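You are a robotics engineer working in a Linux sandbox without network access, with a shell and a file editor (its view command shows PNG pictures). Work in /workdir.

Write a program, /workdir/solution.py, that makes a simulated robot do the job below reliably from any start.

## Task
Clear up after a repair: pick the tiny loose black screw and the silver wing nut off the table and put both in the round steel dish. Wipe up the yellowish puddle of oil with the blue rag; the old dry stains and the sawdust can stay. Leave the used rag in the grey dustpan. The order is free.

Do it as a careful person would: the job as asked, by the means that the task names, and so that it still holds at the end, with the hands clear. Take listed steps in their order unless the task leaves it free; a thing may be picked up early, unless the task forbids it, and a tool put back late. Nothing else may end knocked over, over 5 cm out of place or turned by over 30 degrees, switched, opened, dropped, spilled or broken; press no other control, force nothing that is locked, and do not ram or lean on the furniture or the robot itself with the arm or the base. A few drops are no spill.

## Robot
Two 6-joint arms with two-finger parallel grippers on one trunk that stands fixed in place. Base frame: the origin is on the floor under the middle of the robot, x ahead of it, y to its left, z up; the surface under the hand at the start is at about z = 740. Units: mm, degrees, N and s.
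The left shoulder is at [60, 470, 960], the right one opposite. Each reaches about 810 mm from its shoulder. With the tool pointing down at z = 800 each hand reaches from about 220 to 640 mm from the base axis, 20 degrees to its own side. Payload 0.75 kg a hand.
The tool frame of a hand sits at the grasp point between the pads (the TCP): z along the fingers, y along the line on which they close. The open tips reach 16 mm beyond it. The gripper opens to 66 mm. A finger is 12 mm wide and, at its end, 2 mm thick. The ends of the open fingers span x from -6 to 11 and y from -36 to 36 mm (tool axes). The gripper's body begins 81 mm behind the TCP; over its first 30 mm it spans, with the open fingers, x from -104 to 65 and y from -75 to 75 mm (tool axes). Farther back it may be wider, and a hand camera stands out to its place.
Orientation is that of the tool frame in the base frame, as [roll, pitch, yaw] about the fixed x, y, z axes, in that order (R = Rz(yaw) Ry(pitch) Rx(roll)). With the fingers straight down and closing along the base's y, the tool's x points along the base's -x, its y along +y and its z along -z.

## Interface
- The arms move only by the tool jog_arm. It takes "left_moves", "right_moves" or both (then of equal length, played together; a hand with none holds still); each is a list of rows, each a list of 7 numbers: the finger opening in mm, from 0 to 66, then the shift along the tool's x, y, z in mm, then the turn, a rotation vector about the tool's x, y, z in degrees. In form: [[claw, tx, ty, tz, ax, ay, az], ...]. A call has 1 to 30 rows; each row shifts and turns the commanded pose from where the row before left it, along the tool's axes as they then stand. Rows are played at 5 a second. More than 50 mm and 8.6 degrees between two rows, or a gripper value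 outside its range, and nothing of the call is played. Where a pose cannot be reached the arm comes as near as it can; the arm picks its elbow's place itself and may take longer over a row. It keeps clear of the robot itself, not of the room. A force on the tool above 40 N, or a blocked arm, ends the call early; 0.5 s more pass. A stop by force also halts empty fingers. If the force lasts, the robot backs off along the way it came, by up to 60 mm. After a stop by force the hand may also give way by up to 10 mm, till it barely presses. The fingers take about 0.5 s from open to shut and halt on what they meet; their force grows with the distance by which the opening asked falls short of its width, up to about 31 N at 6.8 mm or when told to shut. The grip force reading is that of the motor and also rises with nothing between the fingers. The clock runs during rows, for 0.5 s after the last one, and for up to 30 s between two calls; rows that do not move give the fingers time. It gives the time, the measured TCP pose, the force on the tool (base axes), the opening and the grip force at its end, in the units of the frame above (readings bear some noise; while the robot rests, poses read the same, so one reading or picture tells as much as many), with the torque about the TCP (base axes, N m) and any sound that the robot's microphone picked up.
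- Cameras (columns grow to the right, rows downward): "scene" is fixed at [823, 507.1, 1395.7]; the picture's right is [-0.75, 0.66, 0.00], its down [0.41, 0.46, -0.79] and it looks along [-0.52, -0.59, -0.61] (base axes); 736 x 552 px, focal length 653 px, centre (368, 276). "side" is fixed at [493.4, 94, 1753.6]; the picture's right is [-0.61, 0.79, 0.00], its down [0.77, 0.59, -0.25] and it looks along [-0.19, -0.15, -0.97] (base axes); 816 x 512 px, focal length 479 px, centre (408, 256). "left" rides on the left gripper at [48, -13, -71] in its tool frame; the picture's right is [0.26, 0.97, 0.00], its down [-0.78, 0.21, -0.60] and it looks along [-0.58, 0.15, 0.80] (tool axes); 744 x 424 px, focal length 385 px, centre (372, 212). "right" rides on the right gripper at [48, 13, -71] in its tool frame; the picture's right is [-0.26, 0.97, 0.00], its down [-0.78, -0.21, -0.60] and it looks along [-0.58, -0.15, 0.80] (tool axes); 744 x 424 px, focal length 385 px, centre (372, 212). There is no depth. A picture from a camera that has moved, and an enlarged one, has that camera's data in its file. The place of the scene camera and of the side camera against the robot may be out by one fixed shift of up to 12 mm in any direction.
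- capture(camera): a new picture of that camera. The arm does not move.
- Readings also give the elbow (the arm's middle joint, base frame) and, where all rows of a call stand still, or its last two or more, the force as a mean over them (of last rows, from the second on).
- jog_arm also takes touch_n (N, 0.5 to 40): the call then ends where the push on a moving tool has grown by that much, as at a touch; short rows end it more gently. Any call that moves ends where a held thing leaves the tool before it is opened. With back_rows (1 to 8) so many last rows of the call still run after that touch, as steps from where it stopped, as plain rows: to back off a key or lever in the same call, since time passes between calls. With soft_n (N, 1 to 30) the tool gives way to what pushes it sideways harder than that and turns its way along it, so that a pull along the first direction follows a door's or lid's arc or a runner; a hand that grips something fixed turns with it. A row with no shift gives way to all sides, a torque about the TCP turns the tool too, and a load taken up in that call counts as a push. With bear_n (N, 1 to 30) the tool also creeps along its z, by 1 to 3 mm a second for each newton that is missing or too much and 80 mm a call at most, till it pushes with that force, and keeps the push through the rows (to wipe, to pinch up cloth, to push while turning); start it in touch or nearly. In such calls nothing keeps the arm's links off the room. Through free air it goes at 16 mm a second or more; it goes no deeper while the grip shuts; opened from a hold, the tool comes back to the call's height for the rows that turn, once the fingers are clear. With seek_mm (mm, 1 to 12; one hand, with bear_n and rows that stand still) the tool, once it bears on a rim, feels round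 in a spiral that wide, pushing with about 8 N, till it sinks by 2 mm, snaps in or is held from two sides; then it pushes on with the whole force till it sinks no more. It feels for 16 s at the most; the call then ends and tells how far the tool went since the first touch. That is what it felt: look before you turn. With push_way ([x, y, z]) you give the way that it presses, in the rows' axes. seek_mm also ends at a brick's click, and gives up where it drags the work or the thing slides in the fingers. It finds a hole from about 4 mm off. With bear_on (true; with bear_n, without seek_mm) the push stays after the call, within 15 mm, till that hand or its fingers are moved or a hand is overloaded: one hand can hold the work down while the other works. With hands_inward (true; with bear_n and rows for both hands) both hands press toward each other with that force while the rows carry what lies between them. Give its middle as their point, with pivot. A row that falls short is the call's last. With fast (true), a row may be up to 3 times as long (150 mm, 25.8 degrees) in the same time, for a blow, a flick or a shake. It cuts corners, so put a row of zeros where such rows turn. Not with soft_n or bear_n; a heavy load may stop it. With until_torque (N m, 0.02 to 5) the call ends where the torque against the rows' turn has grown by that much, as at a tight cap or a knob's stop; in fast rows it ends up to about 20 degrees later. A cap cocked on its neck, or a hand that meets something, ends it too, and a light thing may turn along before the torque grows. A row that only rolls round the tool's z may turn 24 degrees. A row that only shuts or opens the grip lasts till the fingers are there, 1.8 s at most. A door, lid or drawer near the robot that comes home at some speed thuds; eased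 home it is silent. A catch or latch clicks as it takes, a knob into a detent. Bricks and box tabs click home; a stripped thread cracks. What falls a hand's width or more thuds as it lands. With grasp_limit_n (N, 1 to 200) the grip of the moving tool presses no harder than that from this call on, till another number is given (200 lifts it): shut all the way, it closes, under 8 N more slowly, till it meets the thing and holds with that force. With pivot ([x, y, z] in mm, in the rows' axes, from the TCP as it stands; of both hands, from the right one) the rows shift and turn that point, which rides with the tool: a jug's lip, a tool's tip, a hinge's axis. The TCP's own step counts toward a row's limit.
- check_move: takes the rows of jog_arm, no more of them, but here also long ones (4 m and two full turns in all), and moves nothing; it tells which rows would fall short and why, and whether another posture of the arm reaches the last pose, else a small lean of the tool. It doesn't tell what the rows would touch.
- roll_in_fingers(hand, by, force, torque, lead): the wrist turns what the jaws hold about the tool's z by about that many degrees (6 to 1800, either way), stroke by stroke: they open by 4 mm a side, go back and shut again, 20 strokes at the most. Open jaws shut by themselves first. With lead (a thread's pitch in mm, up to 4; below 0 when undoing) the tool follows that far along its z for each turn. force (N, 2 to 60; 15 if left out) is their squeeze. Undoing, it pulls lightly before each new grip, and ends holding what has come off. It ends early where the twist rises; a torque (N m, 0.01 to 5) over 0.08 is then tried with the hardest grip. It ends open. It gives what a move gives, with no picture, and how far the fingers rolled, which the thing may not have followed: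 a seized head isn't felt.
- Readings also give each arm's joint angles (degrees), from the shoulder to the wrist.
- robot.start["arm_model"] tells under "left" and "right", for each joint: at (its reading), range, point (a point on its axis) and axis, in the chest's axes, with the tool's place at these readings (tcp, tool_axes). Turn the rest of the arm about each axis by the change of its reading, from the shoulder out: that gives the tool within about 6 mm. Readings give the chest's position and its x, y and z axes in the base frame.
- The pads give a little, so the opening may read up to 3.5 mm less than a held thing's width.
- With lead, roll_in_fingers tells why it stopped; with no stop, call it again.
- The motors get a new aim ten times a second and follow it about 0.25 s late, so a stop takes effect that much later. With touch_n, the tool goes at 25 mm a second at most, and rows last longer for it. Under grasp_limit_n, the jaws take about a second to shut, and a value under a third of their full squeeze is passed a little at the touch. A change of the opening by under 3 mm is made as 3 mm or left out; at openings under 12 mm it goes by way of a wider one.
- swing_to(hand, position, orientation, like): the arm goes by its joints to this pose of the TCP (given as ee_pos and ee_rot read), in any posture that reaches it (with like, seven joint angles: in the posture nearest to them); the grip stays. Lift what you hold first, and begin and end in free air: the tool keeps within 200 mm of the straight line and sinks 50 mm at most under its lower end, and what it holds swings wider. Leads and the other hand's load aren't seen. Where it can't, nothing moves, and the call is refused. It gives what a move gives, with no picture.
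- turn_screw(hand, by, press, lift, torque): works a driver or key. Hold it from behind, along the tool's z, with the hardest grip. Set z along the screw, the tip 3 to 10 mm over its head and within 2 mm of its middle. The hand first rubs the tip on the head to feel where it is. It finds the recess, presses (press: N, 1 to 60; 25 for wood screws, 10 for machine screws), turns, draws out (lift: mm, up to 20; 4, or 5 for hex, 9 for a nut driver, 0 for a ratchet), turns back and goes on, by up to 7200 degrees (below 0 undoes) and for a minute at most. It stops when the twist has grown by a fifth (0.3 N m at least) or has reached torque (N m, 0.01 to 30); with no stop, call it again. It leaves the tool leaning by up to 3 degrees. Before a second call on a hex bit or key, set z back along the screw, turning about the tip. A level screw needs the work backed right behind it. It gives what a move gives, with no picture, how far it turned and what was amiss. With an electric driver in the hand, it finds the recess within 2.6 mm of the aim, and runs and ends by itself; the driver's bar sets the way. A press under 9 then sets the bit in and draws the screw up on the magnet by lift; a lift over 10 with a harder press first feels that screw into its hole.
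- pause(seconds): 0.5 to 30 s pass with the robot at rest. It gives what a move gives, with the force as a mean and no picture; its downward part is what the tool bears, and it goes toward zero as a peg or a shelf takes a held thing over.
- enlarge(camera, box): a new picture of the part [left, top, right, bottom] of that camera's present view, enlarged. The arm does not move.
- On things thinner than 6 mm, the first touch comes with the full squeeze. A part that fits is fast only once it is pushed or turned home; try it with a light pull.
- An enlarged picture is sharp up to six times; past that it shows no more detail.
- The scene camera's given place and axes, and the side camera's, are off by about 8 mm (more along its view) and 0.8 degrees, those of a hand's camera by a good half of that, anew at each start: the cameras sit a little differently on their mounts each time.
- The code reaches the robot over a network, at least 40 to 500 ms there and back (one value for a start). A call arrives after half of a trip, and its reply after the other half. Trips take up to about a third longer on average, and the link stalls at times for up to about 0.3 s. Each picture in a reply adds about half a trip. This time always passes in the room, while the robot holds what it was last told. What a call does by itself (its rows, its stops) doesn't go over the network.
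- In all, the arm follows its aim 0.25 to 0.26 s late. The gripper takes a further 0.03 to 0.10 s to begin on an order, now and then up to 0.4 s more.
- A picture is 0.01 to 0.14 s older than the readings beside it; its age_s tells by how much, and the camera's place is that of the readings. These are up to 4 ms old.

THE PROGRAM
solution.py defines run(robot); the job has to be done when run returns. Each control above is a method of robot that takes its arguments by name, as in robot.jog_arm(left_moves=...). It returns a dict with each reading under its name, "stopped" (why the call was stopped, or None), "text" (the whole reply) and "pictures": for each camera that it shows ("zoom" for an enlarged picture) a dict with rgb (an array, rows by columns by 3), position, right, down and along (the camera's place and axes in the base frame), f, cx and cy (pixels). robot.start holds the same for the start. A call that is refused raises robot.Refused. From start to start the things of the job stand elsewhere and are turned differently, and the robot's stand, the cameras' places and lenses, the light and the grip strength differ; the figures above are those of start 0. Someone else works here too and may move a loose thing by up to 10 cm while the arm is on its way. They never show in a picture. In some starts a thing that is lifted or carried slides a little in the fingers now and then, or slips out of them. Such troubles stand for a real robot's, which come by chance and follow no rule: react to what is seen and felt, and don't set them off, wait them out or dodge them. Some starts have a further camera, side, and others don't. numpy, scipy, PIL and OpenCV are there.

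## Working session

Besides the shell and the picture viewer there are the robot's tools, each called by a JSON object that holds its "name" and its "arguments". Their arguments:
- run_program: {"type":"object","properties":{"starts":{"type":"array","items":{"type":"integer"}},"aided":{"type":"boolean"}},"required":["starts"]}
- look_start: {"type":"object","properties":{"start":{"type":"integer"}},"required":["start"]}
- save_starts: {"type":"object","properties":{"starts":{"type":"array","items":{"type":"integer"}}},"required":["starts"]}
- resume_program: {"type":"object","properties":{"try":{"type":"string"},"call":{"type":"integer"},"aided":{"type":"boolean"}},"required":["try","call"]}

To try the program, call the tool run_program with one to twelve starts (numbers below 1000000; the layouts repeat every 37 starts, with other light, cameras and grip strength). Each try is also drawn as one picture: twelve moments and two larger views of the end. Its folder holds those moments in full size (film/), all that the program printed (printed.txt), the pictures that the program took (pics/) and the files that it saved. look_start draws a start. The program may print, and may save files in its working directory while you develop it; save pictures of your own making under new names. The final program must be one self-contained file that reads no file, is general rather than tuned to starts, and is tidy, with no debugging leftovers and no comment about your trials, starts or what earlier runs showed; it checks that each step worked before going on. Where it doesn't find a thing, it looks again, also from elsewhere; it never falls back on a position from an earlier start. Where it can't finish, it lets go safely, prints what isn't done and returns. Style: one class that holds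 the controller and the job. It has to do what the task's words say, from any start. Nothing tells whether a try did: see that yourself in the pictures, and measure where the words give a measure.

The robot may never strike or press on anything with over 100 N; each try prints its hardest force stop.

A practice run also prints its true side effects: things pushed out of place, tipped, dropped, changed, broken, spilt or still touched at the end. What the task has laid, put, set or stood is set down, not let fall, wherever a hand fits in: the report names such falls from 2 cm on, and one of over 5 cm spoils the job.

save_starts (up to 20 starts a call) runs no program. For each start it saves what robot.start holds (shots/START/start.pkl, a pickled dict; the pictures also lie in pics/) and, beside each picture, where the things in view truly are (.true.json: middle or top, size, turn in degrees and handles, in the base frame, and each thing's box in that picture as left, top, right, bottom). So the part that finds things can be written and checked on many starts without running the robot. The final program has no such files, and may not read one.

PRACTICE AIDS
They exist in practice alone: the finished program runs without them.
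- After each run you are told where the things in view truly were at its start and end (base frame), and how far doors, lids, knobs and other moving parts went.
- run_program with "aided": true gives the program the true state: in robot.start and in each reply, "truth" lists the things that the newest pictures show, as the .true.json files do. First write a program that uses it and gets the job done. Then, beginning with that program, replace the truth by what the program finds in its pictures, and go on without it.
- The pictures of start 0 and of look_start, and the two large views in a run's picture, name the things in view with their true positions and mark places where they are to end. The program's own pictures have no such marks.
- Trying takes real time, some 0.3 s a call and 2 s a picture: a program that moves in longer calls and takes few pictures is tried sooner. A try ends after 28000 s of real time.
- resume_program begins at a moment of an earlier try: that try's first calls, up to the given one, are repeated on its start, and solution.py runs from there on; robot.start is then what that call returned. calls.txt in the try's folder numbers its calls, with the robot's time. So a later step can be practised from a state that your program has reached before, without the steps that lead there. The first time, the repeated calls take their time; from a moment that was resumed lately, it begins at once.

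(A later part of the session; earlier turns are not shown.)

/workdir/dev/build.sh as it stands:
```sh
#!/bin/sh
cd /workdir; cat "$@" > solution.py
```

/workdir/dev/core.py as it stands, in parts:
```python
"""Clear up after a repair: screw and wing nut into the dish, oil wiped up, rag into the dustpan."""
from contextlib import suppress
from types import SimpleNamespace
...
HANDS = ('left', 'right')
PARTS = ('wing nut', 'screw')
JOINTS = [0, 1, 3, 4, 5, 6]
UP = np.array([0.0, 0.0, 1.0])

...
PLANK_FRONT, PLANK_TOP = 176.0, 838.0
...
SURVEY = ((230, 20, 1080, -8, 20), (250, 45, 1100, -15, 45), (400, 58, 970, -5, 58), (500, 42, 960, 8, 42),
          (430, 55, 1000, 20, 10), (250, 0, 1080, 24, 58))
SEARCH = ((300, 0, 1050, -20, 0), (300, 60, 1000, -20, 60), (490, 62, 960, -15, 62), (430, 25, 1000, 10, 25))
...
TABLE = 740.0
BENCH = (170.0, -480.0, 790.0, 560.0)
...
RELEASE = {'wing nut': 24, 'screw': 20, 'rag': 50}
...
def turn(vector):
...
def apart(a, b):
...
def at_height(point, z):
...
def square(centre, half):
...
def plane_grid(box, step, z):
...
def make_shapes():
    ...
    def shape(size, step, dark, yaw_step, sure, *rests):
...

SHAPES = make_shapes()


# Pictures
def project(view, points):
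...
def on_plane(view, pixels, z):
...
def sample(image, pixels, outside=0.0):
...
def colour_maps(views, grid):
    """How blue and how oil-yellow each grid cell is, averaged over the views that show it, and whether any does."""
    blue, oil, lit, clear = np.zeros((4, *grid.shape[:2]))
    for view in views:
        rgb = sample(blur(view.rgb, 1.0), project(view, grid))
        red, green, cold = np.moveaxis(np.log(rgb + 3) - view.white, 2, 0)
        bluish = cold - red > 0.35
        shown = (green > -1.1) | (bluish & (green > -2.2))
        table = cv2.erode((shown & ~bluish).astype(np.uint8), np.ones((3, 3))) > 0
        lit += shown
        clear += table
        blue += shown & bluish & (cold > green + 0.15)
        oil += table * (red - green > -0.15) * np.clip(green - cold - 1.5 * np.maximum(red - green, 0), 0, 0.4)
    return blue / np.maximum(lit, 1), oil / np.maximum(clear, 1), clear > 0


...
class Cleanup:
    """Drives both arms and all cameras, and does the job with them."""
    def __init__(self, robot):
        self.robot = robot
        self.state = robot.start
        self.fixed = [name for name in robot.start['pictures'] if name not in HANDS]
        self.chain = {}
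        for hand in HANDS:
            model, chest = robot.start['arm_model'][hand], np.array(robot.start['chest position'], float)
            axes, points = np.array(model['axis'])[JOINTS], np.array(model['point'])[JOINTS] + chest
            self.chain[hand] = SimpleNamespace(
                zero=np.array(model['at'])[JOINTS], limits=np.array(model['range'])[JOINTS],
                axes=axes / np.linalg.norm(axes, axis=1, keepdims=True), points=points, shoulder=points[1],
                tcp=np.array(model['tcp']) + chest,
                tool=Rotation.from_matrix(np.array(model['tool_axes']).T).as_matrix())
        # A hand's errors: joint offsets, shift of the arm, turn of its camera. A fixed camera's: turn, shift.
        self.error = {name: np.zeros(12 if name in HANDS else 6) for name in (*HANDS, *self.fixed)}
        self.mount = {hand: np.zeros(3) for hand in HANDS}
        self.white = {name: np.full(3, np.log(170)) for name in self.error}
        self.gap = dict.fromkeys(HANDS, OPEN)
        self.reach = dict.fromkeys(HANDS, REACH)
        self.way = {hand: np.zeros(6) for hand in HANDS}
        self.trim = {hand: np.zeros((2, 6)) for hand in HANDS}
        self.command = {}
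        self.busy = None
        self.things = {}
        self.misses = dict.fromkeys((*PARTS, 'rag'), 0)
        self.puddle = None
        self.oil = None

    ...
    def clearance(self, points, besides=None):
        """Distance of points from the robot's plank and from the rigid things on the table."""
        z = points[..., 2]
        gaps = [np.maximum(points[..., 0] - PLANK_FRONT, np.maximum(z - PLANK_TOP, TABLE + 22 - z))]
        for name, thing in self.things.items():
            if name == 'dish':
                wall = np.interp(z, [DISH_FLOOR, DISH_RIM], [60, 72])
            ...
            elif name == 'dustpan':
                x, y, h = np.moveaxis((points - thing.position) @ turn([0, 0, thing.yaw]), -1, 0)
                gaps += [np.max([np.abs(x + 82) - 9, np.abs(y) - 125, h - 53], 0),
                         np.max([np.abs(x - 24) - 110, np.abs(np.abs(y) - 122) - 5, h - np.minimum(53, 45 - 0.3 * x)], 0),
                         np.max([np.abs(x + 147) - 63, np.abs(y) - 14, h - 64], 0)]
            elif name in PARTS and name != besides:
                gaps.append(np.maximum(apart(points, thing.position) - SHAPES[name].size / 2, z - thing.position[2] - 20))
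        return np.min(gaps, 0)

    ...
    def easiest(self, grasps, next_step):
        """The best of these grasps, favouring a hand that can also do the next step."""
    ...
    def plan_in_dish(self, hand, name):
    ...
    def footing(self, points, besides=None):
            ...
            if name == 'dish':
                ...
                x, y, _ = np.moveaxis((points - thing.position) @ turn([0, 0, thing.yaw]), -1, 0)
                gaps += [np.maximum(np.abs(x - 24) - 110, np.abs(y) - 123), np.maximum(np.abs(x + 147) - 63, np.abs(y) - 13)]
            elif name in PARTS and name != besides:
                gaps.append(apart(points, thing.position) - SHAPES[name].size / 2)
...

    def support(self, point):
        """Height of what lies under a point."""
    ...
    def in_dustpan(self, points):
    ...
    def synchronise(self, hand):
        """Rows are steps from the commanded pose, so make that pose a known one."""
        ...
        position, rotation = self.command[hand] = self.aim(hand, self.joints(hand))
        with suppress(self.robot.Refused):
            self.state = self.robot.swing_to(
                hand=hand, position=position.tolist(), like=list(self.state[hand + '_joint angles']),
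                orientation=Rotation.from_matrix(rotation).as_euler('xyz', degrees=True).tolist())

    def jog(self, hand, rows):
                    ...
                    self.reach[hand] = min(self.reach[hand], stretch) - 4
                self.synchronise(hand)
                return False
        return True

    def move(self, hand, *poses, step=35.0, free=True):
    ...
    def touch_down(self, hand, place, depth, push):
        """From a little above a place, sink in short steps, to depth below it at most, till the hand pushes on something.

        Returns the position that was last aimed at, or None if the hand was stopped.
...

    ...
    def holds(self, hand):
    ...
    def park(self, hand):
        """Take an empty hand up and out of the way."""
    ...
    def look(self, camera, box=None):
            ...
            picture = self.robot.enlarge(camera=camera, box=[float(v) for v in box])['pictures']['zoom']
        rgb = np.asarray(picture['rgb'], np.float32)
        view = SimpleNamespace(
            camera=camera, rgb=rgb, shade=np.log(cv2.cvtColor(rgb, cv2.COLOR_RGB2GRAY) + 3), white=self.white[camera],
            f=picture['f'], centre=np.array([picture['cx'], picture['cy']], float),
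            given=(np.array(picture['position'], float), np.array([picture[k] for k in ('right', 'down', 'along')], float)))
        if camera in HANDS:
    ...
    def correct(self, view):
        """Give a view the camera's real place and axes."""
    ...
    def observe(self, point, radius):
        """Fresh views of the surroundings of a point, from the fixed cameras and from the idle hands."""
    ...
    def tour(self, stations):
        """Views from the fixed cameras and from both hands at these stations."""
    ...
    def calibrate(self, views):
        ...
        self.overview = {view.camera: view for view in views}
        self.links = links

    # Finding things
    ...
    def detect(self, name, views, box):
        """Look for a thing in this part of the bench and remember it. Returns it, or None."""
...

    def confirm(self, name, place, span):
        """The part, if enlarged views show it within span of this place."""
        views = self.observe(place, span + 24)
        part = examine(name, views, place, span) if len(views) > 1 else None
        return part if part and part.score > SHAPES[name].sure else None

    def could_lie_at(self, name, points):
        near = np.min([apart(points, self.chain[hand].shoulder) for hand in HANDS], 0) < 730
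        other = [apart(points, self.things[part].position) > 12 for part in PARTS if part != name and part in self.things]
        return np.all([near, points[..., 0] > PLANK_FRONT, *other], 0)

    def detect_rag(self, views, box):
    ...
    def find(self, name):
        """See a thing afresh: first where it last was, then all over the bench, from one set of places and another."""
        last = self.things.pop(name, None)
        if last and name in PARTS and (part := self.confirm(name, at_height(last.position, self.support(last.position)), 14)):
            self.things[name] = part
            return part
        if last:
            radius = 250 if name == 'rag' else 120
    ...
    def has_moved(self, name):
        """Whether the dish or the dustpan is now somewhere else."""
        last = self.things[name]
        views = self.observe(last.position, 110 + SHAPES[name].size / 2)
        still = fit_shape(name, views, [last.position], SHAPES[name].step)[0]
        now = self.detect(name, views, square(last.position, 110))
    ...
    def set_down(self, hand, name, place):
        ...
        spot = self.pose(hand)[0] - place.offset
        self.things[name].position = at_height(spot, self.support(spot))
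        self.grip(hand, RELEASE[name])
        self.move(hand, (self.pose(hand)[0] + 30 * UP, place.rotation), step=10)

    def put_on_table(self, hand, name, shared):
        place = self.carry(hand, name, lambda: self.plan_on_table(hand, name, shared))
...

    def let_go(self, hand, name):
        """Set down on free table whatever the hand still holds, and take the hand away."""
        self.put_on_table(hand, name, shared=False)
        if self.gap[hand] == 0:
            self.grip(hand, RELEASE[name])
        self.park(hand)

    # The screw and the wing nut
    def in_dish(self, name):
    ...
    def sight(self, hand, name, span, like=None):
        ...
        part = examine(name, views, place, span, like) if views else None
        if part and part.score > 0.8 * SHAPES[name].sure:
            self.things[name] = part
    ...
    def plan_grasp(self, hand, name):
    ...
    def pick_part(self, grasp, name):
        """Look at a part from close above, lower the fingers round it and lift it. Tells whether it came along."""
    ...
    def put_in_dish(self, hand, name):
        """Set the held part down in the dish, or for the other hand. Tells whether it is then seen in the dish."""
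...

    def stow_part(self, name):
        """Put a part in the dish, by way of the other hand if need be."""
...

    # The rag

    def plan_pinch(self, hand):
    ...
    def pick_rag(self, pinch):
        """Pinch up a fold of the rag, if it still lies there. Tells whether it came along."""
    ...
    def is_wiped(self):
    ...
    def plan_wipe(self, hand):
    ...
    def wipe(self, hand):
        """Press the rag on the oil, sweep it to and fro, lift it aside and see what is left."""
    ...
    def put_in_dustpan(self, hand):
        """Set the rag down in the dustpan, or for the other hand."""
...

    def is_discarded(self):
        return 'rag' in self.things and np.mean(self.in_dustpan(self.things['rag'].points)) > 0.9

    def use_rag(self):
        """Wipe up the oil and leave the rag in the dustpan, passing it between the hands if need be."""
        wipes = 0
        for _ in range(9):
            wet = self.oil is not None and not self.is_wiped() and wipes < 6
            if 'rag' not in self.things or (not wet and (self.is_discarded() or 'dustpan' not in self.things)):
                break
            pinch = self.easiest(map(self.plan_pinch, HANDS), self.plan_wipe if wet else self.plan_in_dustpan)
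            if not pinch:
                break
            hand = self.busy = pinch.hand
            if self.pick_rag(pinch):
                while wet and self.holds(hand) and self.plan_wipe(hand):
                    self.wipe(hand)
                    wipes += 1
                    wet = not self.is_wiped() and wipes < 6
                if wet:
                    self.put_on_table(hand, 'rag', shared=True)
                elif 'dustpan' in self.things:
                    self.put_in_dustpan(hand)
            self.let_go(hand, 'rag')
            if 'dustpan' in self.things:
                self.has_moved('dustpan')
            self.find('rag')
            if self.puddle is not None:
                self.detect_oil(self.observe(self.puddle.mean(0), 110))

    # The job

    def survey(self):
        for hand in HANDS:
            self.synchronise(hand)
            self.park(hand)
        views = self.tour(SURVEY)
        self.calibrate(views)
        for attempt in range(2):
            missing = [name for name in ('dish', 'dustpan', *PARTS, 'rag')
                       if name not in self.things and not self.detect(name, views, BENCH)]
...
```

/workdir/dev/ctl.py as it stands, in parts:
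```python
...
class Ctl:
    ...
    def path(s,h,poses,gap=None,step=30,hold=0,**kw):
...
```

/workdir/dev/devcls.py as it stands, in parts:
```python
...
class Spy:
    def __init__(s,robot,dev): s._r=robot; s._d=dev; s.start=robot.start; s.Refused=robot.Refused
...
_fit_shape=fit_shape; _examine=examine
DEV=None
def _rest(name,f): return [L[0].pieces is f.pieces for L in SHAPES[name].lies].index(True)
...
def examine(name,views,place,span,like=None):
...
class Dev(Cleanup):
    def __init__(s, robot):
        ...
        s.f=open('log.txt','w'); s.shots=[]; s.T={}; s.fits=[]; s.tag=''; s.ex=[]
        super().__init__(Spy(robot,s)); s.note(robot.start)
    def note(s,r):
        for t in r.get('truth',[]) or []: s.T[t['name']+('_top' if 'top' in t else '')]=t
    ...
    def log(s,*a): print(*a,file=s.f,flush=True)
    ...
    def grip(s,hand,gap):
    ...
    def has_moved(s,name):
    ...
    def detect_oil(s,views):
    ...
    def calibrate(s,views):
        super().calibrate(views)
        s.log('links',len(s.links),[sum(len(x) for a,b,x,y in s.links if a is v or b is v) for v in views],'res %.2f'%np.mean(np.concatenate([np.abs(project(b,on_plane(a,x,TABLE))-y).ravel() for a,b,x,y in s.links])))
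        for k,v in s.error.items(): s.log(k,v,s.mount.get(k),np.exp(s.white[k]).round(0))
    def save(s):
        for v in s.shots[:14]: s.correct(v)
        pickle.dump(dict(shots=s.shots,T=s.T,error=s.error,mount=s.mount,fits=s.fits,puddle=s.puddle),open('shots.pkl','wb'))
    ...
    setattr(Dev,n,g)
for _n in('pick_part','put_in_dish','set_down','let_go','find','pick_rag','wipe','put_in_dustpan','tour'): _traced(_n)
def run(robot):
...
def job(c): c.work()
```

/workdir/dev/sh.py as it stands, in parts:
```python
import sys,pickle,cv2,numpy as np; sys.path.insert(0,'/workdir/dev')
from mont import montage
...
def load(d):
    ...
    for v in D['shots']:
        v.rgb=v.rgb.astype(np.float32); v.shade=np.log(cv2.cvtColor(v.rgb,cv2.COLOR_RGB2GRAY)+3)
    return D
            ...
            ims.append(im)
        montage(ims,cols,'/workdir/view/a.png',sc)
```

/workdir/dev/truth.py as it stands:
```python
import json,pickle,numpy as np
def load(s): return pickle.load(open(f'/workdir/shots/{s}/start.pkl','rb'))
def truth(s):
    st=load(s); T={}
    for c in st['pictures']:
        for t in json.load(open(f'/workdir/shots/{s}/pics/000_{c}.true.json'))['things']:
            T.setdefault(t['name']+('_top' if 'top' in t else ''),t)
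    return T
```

```bash
cd /workdir; sed -i 's/        v.rgb=v.rgb.astype(np.float32);/        v.rgb=(v.rgb if v.rgb.ndim==3 else cv2.imdecode(v.rgb,1)).astype(np.float32);/' dev/sh.py; awk '$2>168 && $2<345' runs/016_start17/calls.txt | tr '\n' ';'; echo; grep -A8 "170.6 > pick_rag" runs/016_start17/log.txt | cut -c1-200;  grep -A8 "304.6 > pick_rag" runs/016_start17/log.txt | cut -c1-200
```

```text
115 168.1 s swing_to;116 170.6 s jog_arm;117 170.9 s enlarge;118 171.2 s enlarge;119 171.8 s enlarge;120 172.4 s enlarge;121 177.0 s jog_arm;122 179.4 s jog_arm;123 180.9 s jog_arm;124 181.2 s capture;125 182.9 s jog_arm;126 183.3 s enlarge;127 183.9 s enlarge;128 184.4 s enlarge;129 185.9 s jog_arm;130 186.9 s jog_arm;131 188.8 s jog_arm;132 219.7 s jog_arm;133 250.6 s jog_arm;134 257.3 s jog_arm;135 259.8 s jog_arm;136 265.0 s jog_arm;137 270.4 s jog_arm;138 271.5 s jog_arm;139 272.7 s swing_to;140 278.7 s jog_arm;141 280.5 s jog_arm;142 282.9 s jog_arm;143 287.9 s jog_arm;144 289.0 s swing_to;145 292.2 s jog_arm;146 293.9 s jog_arm;147 294.3 s enlarge;148 294.9 s enlarge;149 295.4 s enlarge;150 296.1 s enlarge;151 298.7 s jog_arm;152 300.0 s jog_arm;153 300.3 s enlarge;154 300.8 s enlarge;155 301.4 s enlarge;156 301.9 s enlarge;157 303.4 s jog_arm;158 304.6 s jog_arm;159 305.0 s enlarge;160 305.6 s enlarge;161 306.1 s enlarge;162 306.6 s enlarge;163 332.1 s jog_arm;164 334.4 s jog_arm;165 336.1 s jog_arm;166 336.5 s capture;167 337.9 s jog_arm;168 338.3 s enlarge;169 338.8 s enlarge;170 339.4 s enlarge;171 340.8 s jog_arm;172 342.0 s jog_arm;
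170.6 > pick_rag []
179.4 left -> [623.  94. 818.] err [-0.8 -0.  -2.7] lean 39 F [6.0, -3.0, 5.2] gap 50.0 
180.9 left -> [623.  94. 783.] err [ 0.6 -0.6  0.2] lean 39 F [-19.1, 13.8, 6.1] gap 50.0 
   rag v46.. (array([640.,  83., 750.]), 26586, 0.0) [647.  87. 751.]
185.9 left -> [623.  94. 766.] err [2.5 0.4 3.1] lean 39 F [-13.1, 6.9, 6.9] gap 50.0 
250.6 left touch [623.  94. 758.]: 6.8/6N 3.8/7N 3.4/3N 3.4/7N xy [ 1.8 -0.2] F [6.1, -3.5, 7.1] 
257.3 left grip 0 -> 2.4/12.9 [627.6  97.  761.1]
265.0 > set_down ['left', 'rag']
270.4 left -> [300.   0. 765.] err [ 1.9 -0.2  1.4] lean 0 F [-1.2, 1.9, 10.7] gap 2.2 
304.6 > pick_rag []
334.4 right -> [318.  15. 818.] err [ 1.7 -1.2 -3. ] lean 1 F [0.9, 3.3, 4.3] gap 49.6 
336.1 right -> [318.  15. 783.] err [-3.1 -0.6 -4.3] lean 0 F [2.0, 3.7, 3.9] gap 49.6 
   rag v62.. (array([315.,  11., 750.]), 9558, 0.0) [317.  15. 751.]
340.8 right -> [318.  15. 766.] err [1.9 4.  1.5] lean 1 F [-10.7, -17.2, 4.8] gap 49.6 
342.0 right touch [318.  15. 758.]: 3.9/8N xy [1.5 1.9] F [3.9, 7.8, 8.2] 
348.1 right grip 0 -> 6.6/12.0 [317.5  17.8 762.1]
350.4 > wipe ['right']
360.0 right -> [ 370. -152.  765.] err [-0.5 -2.4 -1.1] lean 0 F [1.5, 0.5, 9.5] gap 6.3 
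```

View /workdir/runs/016_start17/film.png

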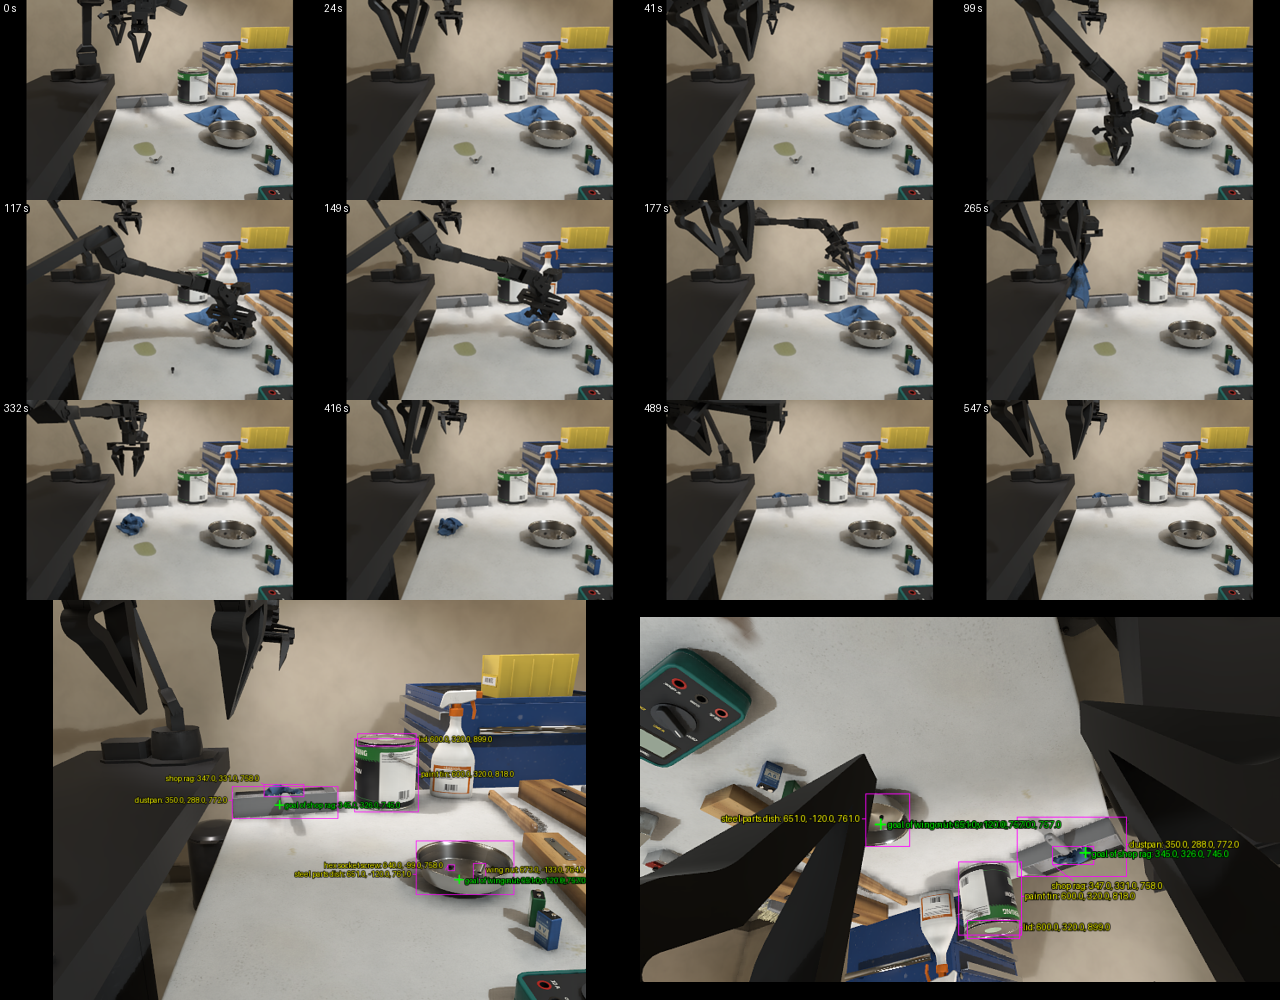

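```bash
cd /workdir; cat > dev/an.py <<'E'
import sys,re,glob
for d in sys.argv[1:]:
    L=open(d+'/log.txt').read().split('\n'); out=[]; tours=0
    for l in L:
        m=re.search(r'ex (wing nut|screw) v\d+ n(\d) .*?-> ([\d.]+)',l)
        if m and float(m[3])<{'screw':.5,'wing nut':.37}[m[1]]: out.append(l)
        elif '> tour' in l:
            tours+=1
            if tours>1: out.append(l)
        elif any(k in l for k in('FAILED','!!','MOVED','None','Traceback','Error')) and not l.startswith(('scene','side')): out.append(l)
        elif re.search(r'grip 0 -> 0\.[0-4]',l): out.append(l)
    g=[m[1] for l in L if (m:=re.search(r'grip 0 -> ([\d.]+)',l))]
    oil=[m[1] for l in L if (m:=re.search(r'oil v\d+\.\. \((\d+)',l))]
    print('==',d,'grips',g,'oil',oil,'wipes',sum('> wipe' in l for l in L),'picks',sum('> pick_' in l for l in L),L[-2][:30])
    for l in out: print('    ',l.strip()[:170])
E
python dev/an.py runs/016_start*
```

```text
== runs/016_start0 grips ['11.6', '5.4', '2.4', '4.1'] oil ['930', '1119', '0', '0'] wipes 1 picks 4 cpu 111
     ex screw v41 n1 [ 615. -105.  754.] -> 0.39 r2 yaw 260 d [-4. -4.] err [ 2. -1.]
== runs/016_start1 grips ['11.3', '5.9', '5.9', '2.0'] oil ['940', '0', '0'] wipes 1 picks 4 cpu 129
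== runs/016_start16 grips ['11.6', '11.6'] oil ['947'] wipes 0 picks 2 220.1 > let_go ['left', 'wing 
== runs/016_start17 grips ['11.6', '5.4', '2.4', '6.6', '10.4'] oil ['965', '1177', '0', '0', '0'] wipes 1 picks 5 cpu 119
     ex screw v41 n1 [644. -97. 754.] -> 0.47 r2 yaw 235 d [-2. -2.] err [ 1. -0.]
     rag v92.. None [347. 331. 758.]
     488.1 > tour []
== runs/016_start18 grips ['11.6', '5.4', '5.4'] oil ['961'] wipes 0 picks 3 205.5 left -> [611.  72. 781.]
     ex wing nut v29 n1 [645. 108. 754.] -> 0.16 r1 yaw 96 d [  9. -13.] err [ 14. -14.]
== runs/016_start20 grips ['11.7', '7.2', '2.2'] oil ['945', '0', '0'] wipes 1 picks 3 cpu 102
     ex screw v41 n1 [472.  30. 754.] -> 0.48 r2 yaw 230 d [-3. -4.] err [ 0. -1.]
== runs/016_start22 grips ['11.5', '6.8', '2.5'] oil ['907', '0', '0'] wipes 1 picks 3 cpu 107
     ex wing nut v22 n1 [477. -25. 740.] -> 0.32 r0 yaw 138 d [-4.  2.] err [-1.  3.]
     ex screw v41 n1 [ 589. -151.  754.] -> 0.45 r0 yaw 0 d [0. 2.] err [2. 4.]
== runs/016_start25 grips ['11.4', '6.0', '2.6'] oil ['928', '0', '0'] wipes 1 picks 3 cpu 109
     ex wing nut v29 n1 [540.  37. 754.] -> 0.33 r0 yaw 39 d [9. 7.] err [ 6. 11.]
     ex screw v41 n1 [573.   2. 754.] -> 0.47 r2 yaw 220 d [-1. -2.] err [3. 1.]
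== runs/016_start28 grips ['11.8', '11.8', '5.8', '6.8'] oil ['927'] wipes 0 picks 4 342.7 > tour []
     ex wing nut v38 n1 [600.  12. 754.] -> 0.19 r1 yaw 30 d [12.  6.] err [  4. -10.]
     ex screw v63 n1 [613.  62. 754.] -> 0.19 r1 yaw 0 d [-8.  6.] err [1. 1.]
     ex screw v68 n4 [613.  62. 754.] -> 0.47 r2 yaw 140 d [-6.  8.] err [2. 3.]
     ex screw v76 n4 [606.  70. 754.] -> 0.46 r2 yaw 140 d [0. 0.] err [2. 3.]
     ex screw v80 n4 [606.  69. 754.] -> 0.46 r2 yaw 140 d [-1.  1.] err [2. 3.]
     ex screw v84 n4 [605. 145. 740.] -> 0.25 r2 yaw 315 d [ 0. -1.] err [ 2. 77.]
     ex screw v88 n4 [638. 172. 740.] -> 0.20 r2 yaw 225 d [2. 5.] err [ 35. 110.]
     342.7 > tour []
== runs/016_start30 grips ['11.6', '5.9', '3.0'] oil ['966', '0', '0'] wipes 1 picks 3 cpu 107
     ex wing nut v29 n1 [589.  14. 754.] -> 0.30 r0 yaw 54 d [ 5. 10.] err [10. 11.]
     ex screw v41 n1 [554.  47. 754.] -> 0.49 r2 yaw 245 d [-2. -1.] err [ 4. -1.]
== runs/016_start32 grips ['11.4', '5.3'] oil ['949'] wipes 0 picks 2 173.3 > let_go ['right', 'scre
     ex screw v41 n1 [580.  -1. 754.] -> 0.02 r2 yaw 225 d [ 5. 13.] err [19. 18.]
== runs/016_start33 grips ['11.8', '5.7', '2.3'] oil ['938', '0', '0'] wipes 1 picks 3 cpu 109
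     ex screw v41 n1 [614. -54. 754.] -> 0.43 r2 yaw 200 d [-7. -2.] err [-1.  2.]
```

```bash
cd /workdir; cat > dev/oil.py <<'E'
import sys,re; sys.path.insert(0,'/workdir/dev')
from sh import *
import core as C
rows=[]
for d in sys.argv[1:]:
    D=load(d); S=D['shots']; L=open(d+'/log.txt').read()
    i=int(re.findall(r'oil v(\d+)',L)[-1]); g=C.plane_grid(C.square(D['puddle'].mean(0),80),0.8,740)
    ims=[]
    for v in [S[1]]+S[i:i+4]:
        im=C.sample(v.rgb,C.project(v,g))/np.exp(v.white)
        ims.append(np.clip((im/np.median(im[im.sum(2)>0].mean(1)) -0.55)*380,0,255).astype(np.uint8))
    while len(ims)<5: ims.append(0*ims[0])
    m=C.colour_maps(S[i:i+4],g)[1]; ims.append(np.dstack([np.clip(m*1500,0,255).astype(np.uint8)]*3))
    r=np.hstack(ims); cv2.putText(r,d[-8:],(5,15),0,.5,(255,0,0),1); rows.append(r)
cv2.imwrite('/workdir/view/a.png',np.vstack(rows)[...,::-1])
E
export OMP_NUM_THREADS=1 OPENBLAS_NUM_THREADS=1; python dev/oil.py runs/016_start{17,0,1,20,25,30}
```

```text
(no output)
```

View /workdir/view/a.png

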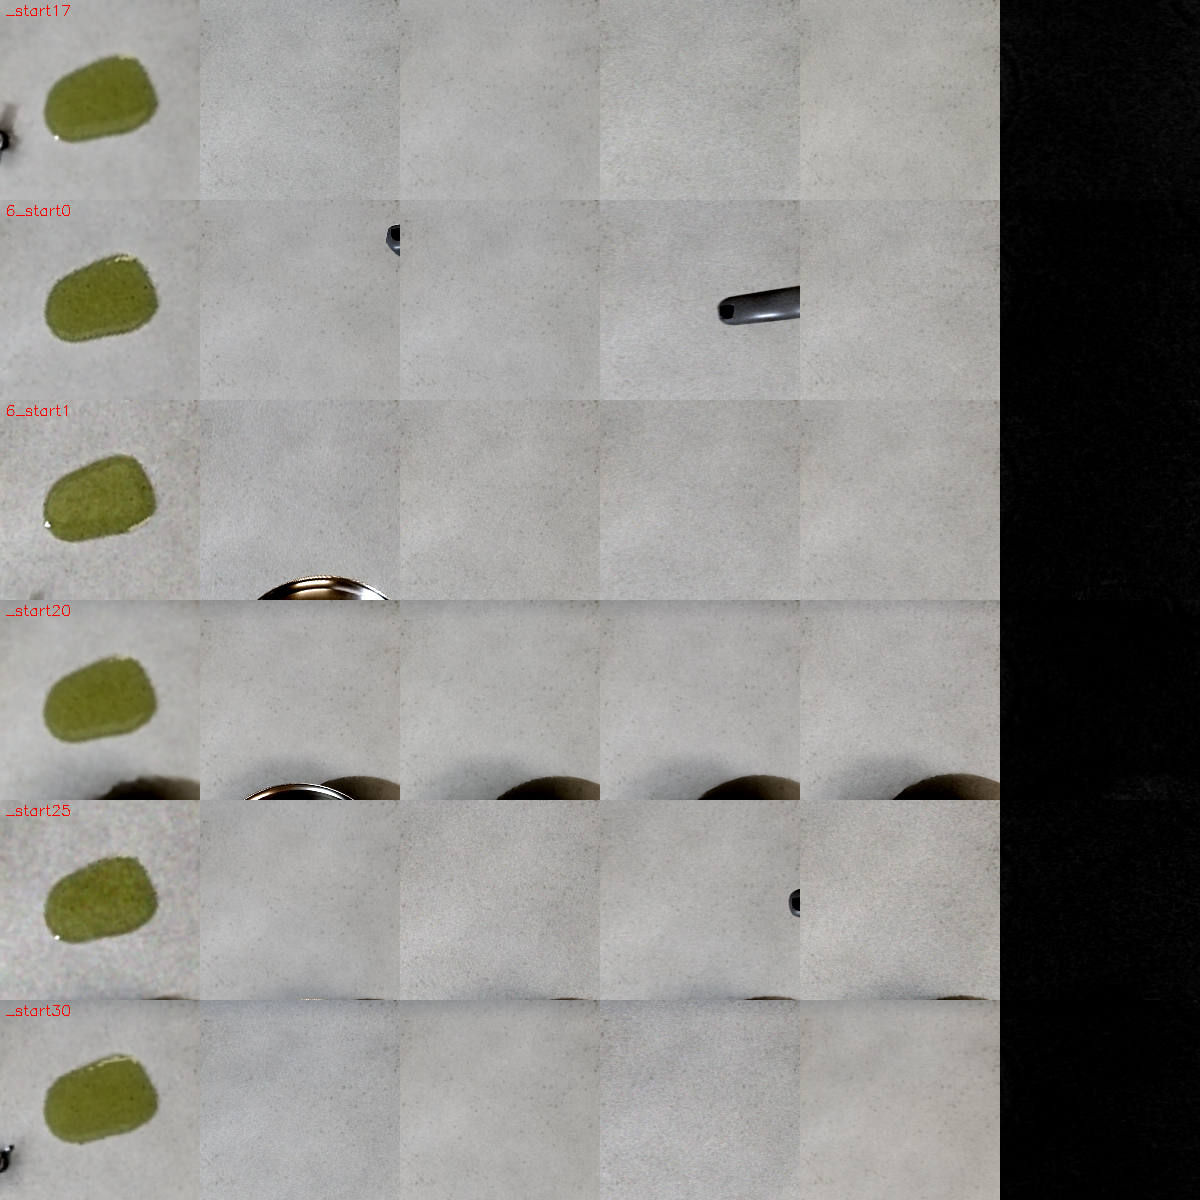

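```bash
cd /workdir; cp dev/core.py dev/core_v2.py; python - <<'E'
s=open('dev/core.py').read()
def rep(a,b,n=1):
    global s
    assert s.count(a)==n,(a,s.count(a)); s=s.replace(a,b)

rep('''    blue, oil, lit, clear = np.zeros((4, *grid.shape[:2]))
    for view in views:
''','''    blue, oil, lit, clear = np.zeros((4, *grid.shape[:2]))
    for view in views:
        steep = (view.position[2] - grid[..., 2]) ** 4 / np.sum((view.position - grid) ** 2, axis=2) ** 2
''')
rep('''        lit += shown
        clear += table
        blue += shown & bluish & (cold > green + 0.15)
''','''        lit += steep * shown
        clear += table
        blue += steep * (shown & bluish & (cold > green + 0.15))
''')
rep("blue / np.maximum(lit, 1),","blue / np.maximum(lit, 0.02),")
rep('''        self.busy = None
        self.things = {}
''','''        self.busy = None
        self.overview = {}
        self.things = {}
        self.laid = set()
''')
rep("        self.links = links\n","")
rep('''    def confirm(self, name, place, span):
        """The part, if enlarged views show it within span of this place."""
        views = self.observe(place, span + 24)
        part = examine(name, views, place, span) if len(views) > 1 else None
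        return part if part and part.score > SHAPES[name].sure else None
''','''    def confirm(self, name, place, span, expected=False):
        """The part, if enlarged views show it within span of this place. Where it is expected, less proof will do."""
        views = self.observe(place, span + 24)
        part = examine(name, views, place, span) if len(views) > 1 else None
        return part if part and part.score > SHAPES[name].sure * (LENIENCE if expected else 1) else None
''')
rep("part.score > 0.8 * SHAPES[name].sure","part.score > SHAPES[name].sure * LENIENCE")
rep("SHAPES = make_shapes()\n","SHAPES = make_shapes()\nLENIENCE = 0.8\n")
rep('''        if last and name in PARTS and (part := self.confirm(name, at_height(last.position, self.support(last.position)), 14)):
            self.things[name] = part
            return part
''','''        if last and name in PARTS:
            part = self.confirm(name, at_height(last.position, self.support(last.position)), 24, name in self.laid)
            if part:
                self.things[name] = part
                return part
''')
rep('''        self.things[name].position = at_height(spot, self.support(spot))
        self.grip(hand, RELEASE[name])
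''','''        self.things[name].position = at_height(spot, self.support(spot))
        if self.holds(hand):
            self.laid.add(name)
        self.grip(hand, RELEASE[name])
''')
i=s.index("    def stow_part(self, name):"); j=s.index("    # The rag\n")
s=s[:i]+'''    def check_part(self, name):
        """See where a part is now. One that was set down in the dish, and shows nowhere else, is still in it."""
        stowed = self.things[name] if name in self.laid and self.in_dish(name) else None
        if not self.find(name) and stowed:
            self.things[name] = stowed

    def stow_part(self, name):
        """Put a part in the dish, by way of the other hand if need be."""
        for _ in range(9):
            if name not in self.things or 'dish' not in self.things or self.in_dish(name):
                break
            grasp = self.easiest((self.plan_grasp(hand, name) for hand in HANDS),
                                 lambda hand: self.plan_in_dish(hand, name))
            if not grasp:
                break
            with self.handling(grasp.hand, name):
                seen = self.pick_part(grasp, name) and self.put_in_dish(grasp.hand, name)
            if self.has_moved('dish') or not seen:
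                self.check_part(name)

'''+s[j:]
rep('''    def let_go(self, hand, name):
        """Set down on free table whatever the hand still holds, and take the hand away."""
        self.put_on_table(hand, name, shared=False)
        if self.gap[hand] == 0:
            self.grip(hand, RELEASE[name])
        self.park(hand)
''','''    @contextmanager
    def handling(self, hand, name):
        """While a hand is at a thing. However that ends, what it still holds is set down and the hand is parked."""
        self.busy = hand
        self.laid.discard(name)
        try:
            yield
        finally:
            self.put_on_table(hand, name, shared=False)
            if self.gap[hand] == 0:
                self.grip(hand, RELEASE[name])
            self.park(hand)
            self.busy = None
''')
rep('''        self.synchronise(hand)
        self.busy = None

    # Cameras''','''        self.synchronise(hand)

    # Cameras''')
rep("from contextlib import suppress","from contextlib import contextmanager, suppress")
i=s.index("    def is_discarded(self):")
s=s[:i]+'''    def is_discarded(self):
        return ('rag' in self.things and 'rag' in self.laid
                and np.mean(self.in_dustpan(self.things['rag'].points)) > 0.9)

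    def use_rag(self):
        """Wipe up the oil and leave the rag in the dustpan, passing it between the hands if need be."""
        wipes = 0
        for _ in range(9):
            wet = self.oil is not None and not self.is_wiped() and wipes < 6
            if 'rag' not in self.things or (not wet and (self.is_discarded() or 'dustpan' not in self.things)):
                break
            pinch = self.easiest(map(self.plan_pinch, HANDS), self.plan_wipe if wet else self.plan_in_dustpan)
            if not pinch:
                break
            hand = pinch.hand
            with self.handling(hand, 'rag'):
                if self.pick_rag(pinch):
                    while wet and self.holds(hand) and self.plan_wipe(hand):
                        self.wipe(hand)
                        wipes += 1
                        wet = not self.is_wiped() and wipes < 6
                    if wet:
                        self.put_on_table(hand, 'rag', shared=True)
                    elif 'dustpan' in self.things:
                        self.put_in_dustpan(hand)
            self.has_moved('dustpan')
            self.find('rag')
            if self.puddle is not None:
                self.detect_oil(self.observe(self.puddle.mean(0), 110))

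    # The job

    def detect_missing(self, views):
        """Look in these views for whatever is not yet found. Tells whether all is found then."""
        for name in THINGS:
            if name not in self.things:
                self.detect(name, views, BENCH)
        if self.puddle is None:
            self.detect_oil(views)
        return len(self.things) == len(THINGS) and self.puddle is not None

    def survey(self):
        """Look over the bench, calibrate on those views, and find the things of the job."""
        for hand in HANDS:
            self.synchronise(hand)
            self.park(hand)
        views = self.tour(SURVEY)
        self.calibrate(views)
        if not self.detect_missing(views):
            self.detect_missing(self.tour(SEARCH))

    def review(self):
        """See that both parts are still in the dish, and look again for anything that is lost."""
        self.has_moved('dish')
        for name in PARTS:
            self.check_part(name)
        if not self.detect_missing([]):
            self.detect_missing(self.tour(SURVEY + SEARCH))

    def undone(self):
        checks = {**{f'the {name} is not in the dish': self.in_dish(name) for name in PARTS},
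                  'the oil is not wiped up': self.is_wiped(), 'the rag is not in the dustpan': self.is_discarded()}
        return [fault for fault, done in checks.items() if not done]

    @staticmethod
    def attempt(step, *arguments):
        """Run one step of the job; if it breaks off, the others still get their turn."""
        try:
            step(*arguments)
        except Exception as error:
            print(f'The step {step.__name__} broke off: {error!r}')

    def work(self):
        self.attempt(self.survey)
        for _ in range(3):
            for name in PARTS:
                self.attempt(self.stow_part, name)
            self.attempt(self.use_rag)
            self.attempt(self.review)
            if not self.undone():
                break
        print('Not done: ' + '; '.join(self.undone()) + '.' if self.undone() else 'Done.')


def run(robot):
    Cleanup(robot).work()
'''
rep("        if not self.detect_missing([]):\n            self.detect_missing(self.tour(SURVEY + SEARCH))",
    "        if not self.knows_all():\n            self.detect_missing(self.tour(SURVEY + SEARCH))")
rep('''        if not self.detect_missing(views):
            self.detect_missing(self.tour(SEARCH))''','''        self.detect_missing(views)
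        if not self.knows_all():
            self.detect_missing(self.tour(SEARCH))''')
rep('''        """Look in these views for whatever is not yet found. Tells whether all is found then."""
''','')
rep('''        return len(self.things) == len(THINGS) and self.puddle is not None
''','''
    def knows_all(self):
        return len(self.things) == len(THINGS) and self.puddle is not None
''')
rep("PARTS = ('wing nut', 'screw')\n","PARTS = ('wing nut', 'screw')\nTHINGS = ('dish', 'dustpan', *PARTS, 'rag')\n")
rep('''        last = self.things[name]
        views = self.observe(last.position, 110 + SHAPES[name].size / 2)
''','''        if name not in self.things:
            return False
        last = self.things[name]
        views = self.observe(last.position, 110 + SHAPES[name].size / 2)
''')
open('dev/core.py','w').write(s)

d=open('dev/devcls.py').read()
d=d.replace("""        s.log('links',len(s.links),[sum(len(x) for a,b,x,y in s.links if a is v or b is v) for v in views],'res %.2f'%np.mean(np.concatenate([np.abs(project(b,on_plane(a,x,TABLE))-y).ravel() for a,b,x,y in s.links])))
""","        s.log('cal')\n").replace("'let_go',","'park','review',")
d=d.replace("    def save(s):","""    def attempt(s,step,*a):
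        try: step(*a)
        except Exception: s.log(traceback.format_exc()); print('BROKE')
    def save(s):""")
d=d.replace("super().__init__(Spy(robot,s)); s.note(robot.start)","super().__init__(Spy(robot,s)); s.note(robot.start)\n        if NOSIDE: s.fixed.remove('side'); del s.error['side'], s.white['side']")
d=d.replace("DEV=None","DEV=None; NOSIDE=False")
d=d.replace("for v in s.shots[:14]: s.correct(v)","for v in s.shots[:12+len(s.fixed)]: s.correct(v)")
open('dev/devcls.py','w').write(d)
E
awk 'length>120{print FILENAME": "FNR": "length}' dev/core.py; dev/build.sh dev/core.py dev/devcls.py; python -c "import solution"; cat dev/ev1.py | head -30
```

```text
dev/core.py: 451: 122
dev/core.py: 454: 122
dev/core.py: 523: 125
dev/core.py: 624: 122
dev/core.py: 667: 124
dev/core.py: 807: 122
import sys,time,glob; sys.path.insert(0,'/workdir/dev')
import core; from core import *
from sh import load
import truth
np.set_printoptions(precision=1,suppress=True,linewidth=200)
TN={'screw':'hex socket screw','wing nut':'wing nut','dish':'steel parts dish','dustpan':'dustpan_top','rag':'shop rag'}
def mk(D):
    c=Cleanup(SimpleNamespace(start=truth.load(0))); c.error=D['error']; return c
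def ev(run,drop=()):
    D=load(run); views=[v for v in D['shots'][:8] if v.camera not in drop]; c=mk(D); T=views[-1].T; out=run[5:].ljust(12)
    for name in('dish','dustpan',*PARTS):
        t=time.time(); fs=c.candidates(name,views,BENCH); tt=T.get(TN[name]); c.things[name]=fs[0]
        tp=np.array(tt.get('top',tt.get('centre')),float) if tt else fs[0].position
        G=[f for f in fs if apart(f.position,tp)<15]; B=[f for f in fs if apart(f.position,tp)>=15]
        m=lambda L,k:max([getattr(f,k) for f in L],default=0)
        out+=' | %s %.2f/%.2f s %.2f/%.2f'%(name[:4],m(G,'merit'),m(B,'merit'),m(G,'score'),m(B,'score'))
        if B and name in PARTS and m(B,'merit')>.5*m(G,'merit'): out+=' %s'%B[0].position[:2].round(0)
    return out
def both(r): return ev(r)+'\n'+ev(r,('side',))
if __name__=='__main__':
    from multiprocessing import Pool
    cv2.setNumThreads(1)
    for o in Pool(2).imap(both,sys.argv[1:]): print(o,flush=True)
```

```bash
cd /workdir; python - <<'E'
s=open('dev/core.py').read()
def rep(a,b,n=1):
    global s
    assert s.count(a)==n,(a,s.count(a)); s=s.replace(a,b)
rep('''                gaps += [np.max([np.abs(x + 82) - 9, np.abs(y) - 125, h - 53], 0),
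                         np.max([np.abs(x - 24) - 110, np.abs(np.abs(y) - 122) - 5, h - np.minimum(53, 45 - 0.3 * x)], 0),
                         np.max([np.abs(x + 147) - 63, np.abs(y) - 14, h - 64], 0)]
            elif name in PARTS and name != besides:
                gaps.append(np.maximum(apart(points, thing.position) - SHAPES[name].size / 2, z - thing.position[2] - 20))
''','''                back = np.abs(x + 82) - 9, np.abs(y) - 125, h - 53
                sides = np.abs(x - 24) - 110, np.abs(np.abs(y) - 122) - 5, h - np.minimum(53, 45 - 0.3 * x)
                handle = np.abs(x + 147) - 63, np.abs(y) - 14, h - 64
                gaps += [np.max(box, 0) for box in (back, sides, handle)]
            elif name in PARTS and name != besides:
                beside = apart(points, thing.position) - SHAPES[name].size / 2
                gaps.append(np.maximum(beside, z - thing.position[2] - 20))
''')
rep('''                gaps += [np.maximum(np.abs(x - 24) - 110, np.abs(y) - 123), np.maximum(np.abs(x + 147) - 63, np.abs(y) - 13)]
''','''                gaps.append(np.maximum(np.abs(x - 24) - 110, np.abs(y) - 123))
                gaps.append(np.maximum(np.abs(x + 147) - 63, np.abs(y) - 13))
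''')
rep('''"""From a little above a place, sink in short steps, to depth below it at most, till the hand pushes on something.
''','''"""Sink on a place in short steps, to depth below it at most, till the hand pushes on something.
''')
rep('''        rgb = np.asarray(picture['rgb'], np.float32)
''','''        rgb = np.asarray(picture['rgb'], np.float32)
        axes = np.array([picture[key] for key in ('right', 'down', 'along')], float)
''')
rep('''given=(np.array(picture['position'], float), np.array([picture[k] for k in ('right', 'down', 'along')], float)))''','''given=(np.array(picture['position'], float), axes))''')
rep('''        other = [apart(points, self.things[part].position) > 12 for part in PARTS if part != name and part in self.things]
        return np.all([near, points[..., 0] > PLANK_FRONT, *other], 0)
''','''        others = [self.things[part] for part in PARTS if part != name and part in self.things]
        return np.all([near, points[..., 0] > PLANK_FRONT, *(apart(points, part.position) > 12 for part in others)], 0)
''')
rep('''            self.put_on_table(hand, name, shared=False)
            if self.gap[hand] == 0:''','''            with suppress(self.robot.Refused):
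                self.put_on_table(hand, name, shared=False)
            if self.gap[hand] == 0:''')
open('dev/core.py','w').write(s)
E
awk 'length>120{print FILENAME": "FNR": "length}' dev/core.py; printf 'NOSIDE=True\n' > dev/noside.py; dev/build.sh dev/core.py dev/devcls.py dev/noside.py; python -c "import solution"; rm -rf runs/00[3-9]_* runs/010_*
```

```text
(no output)
```

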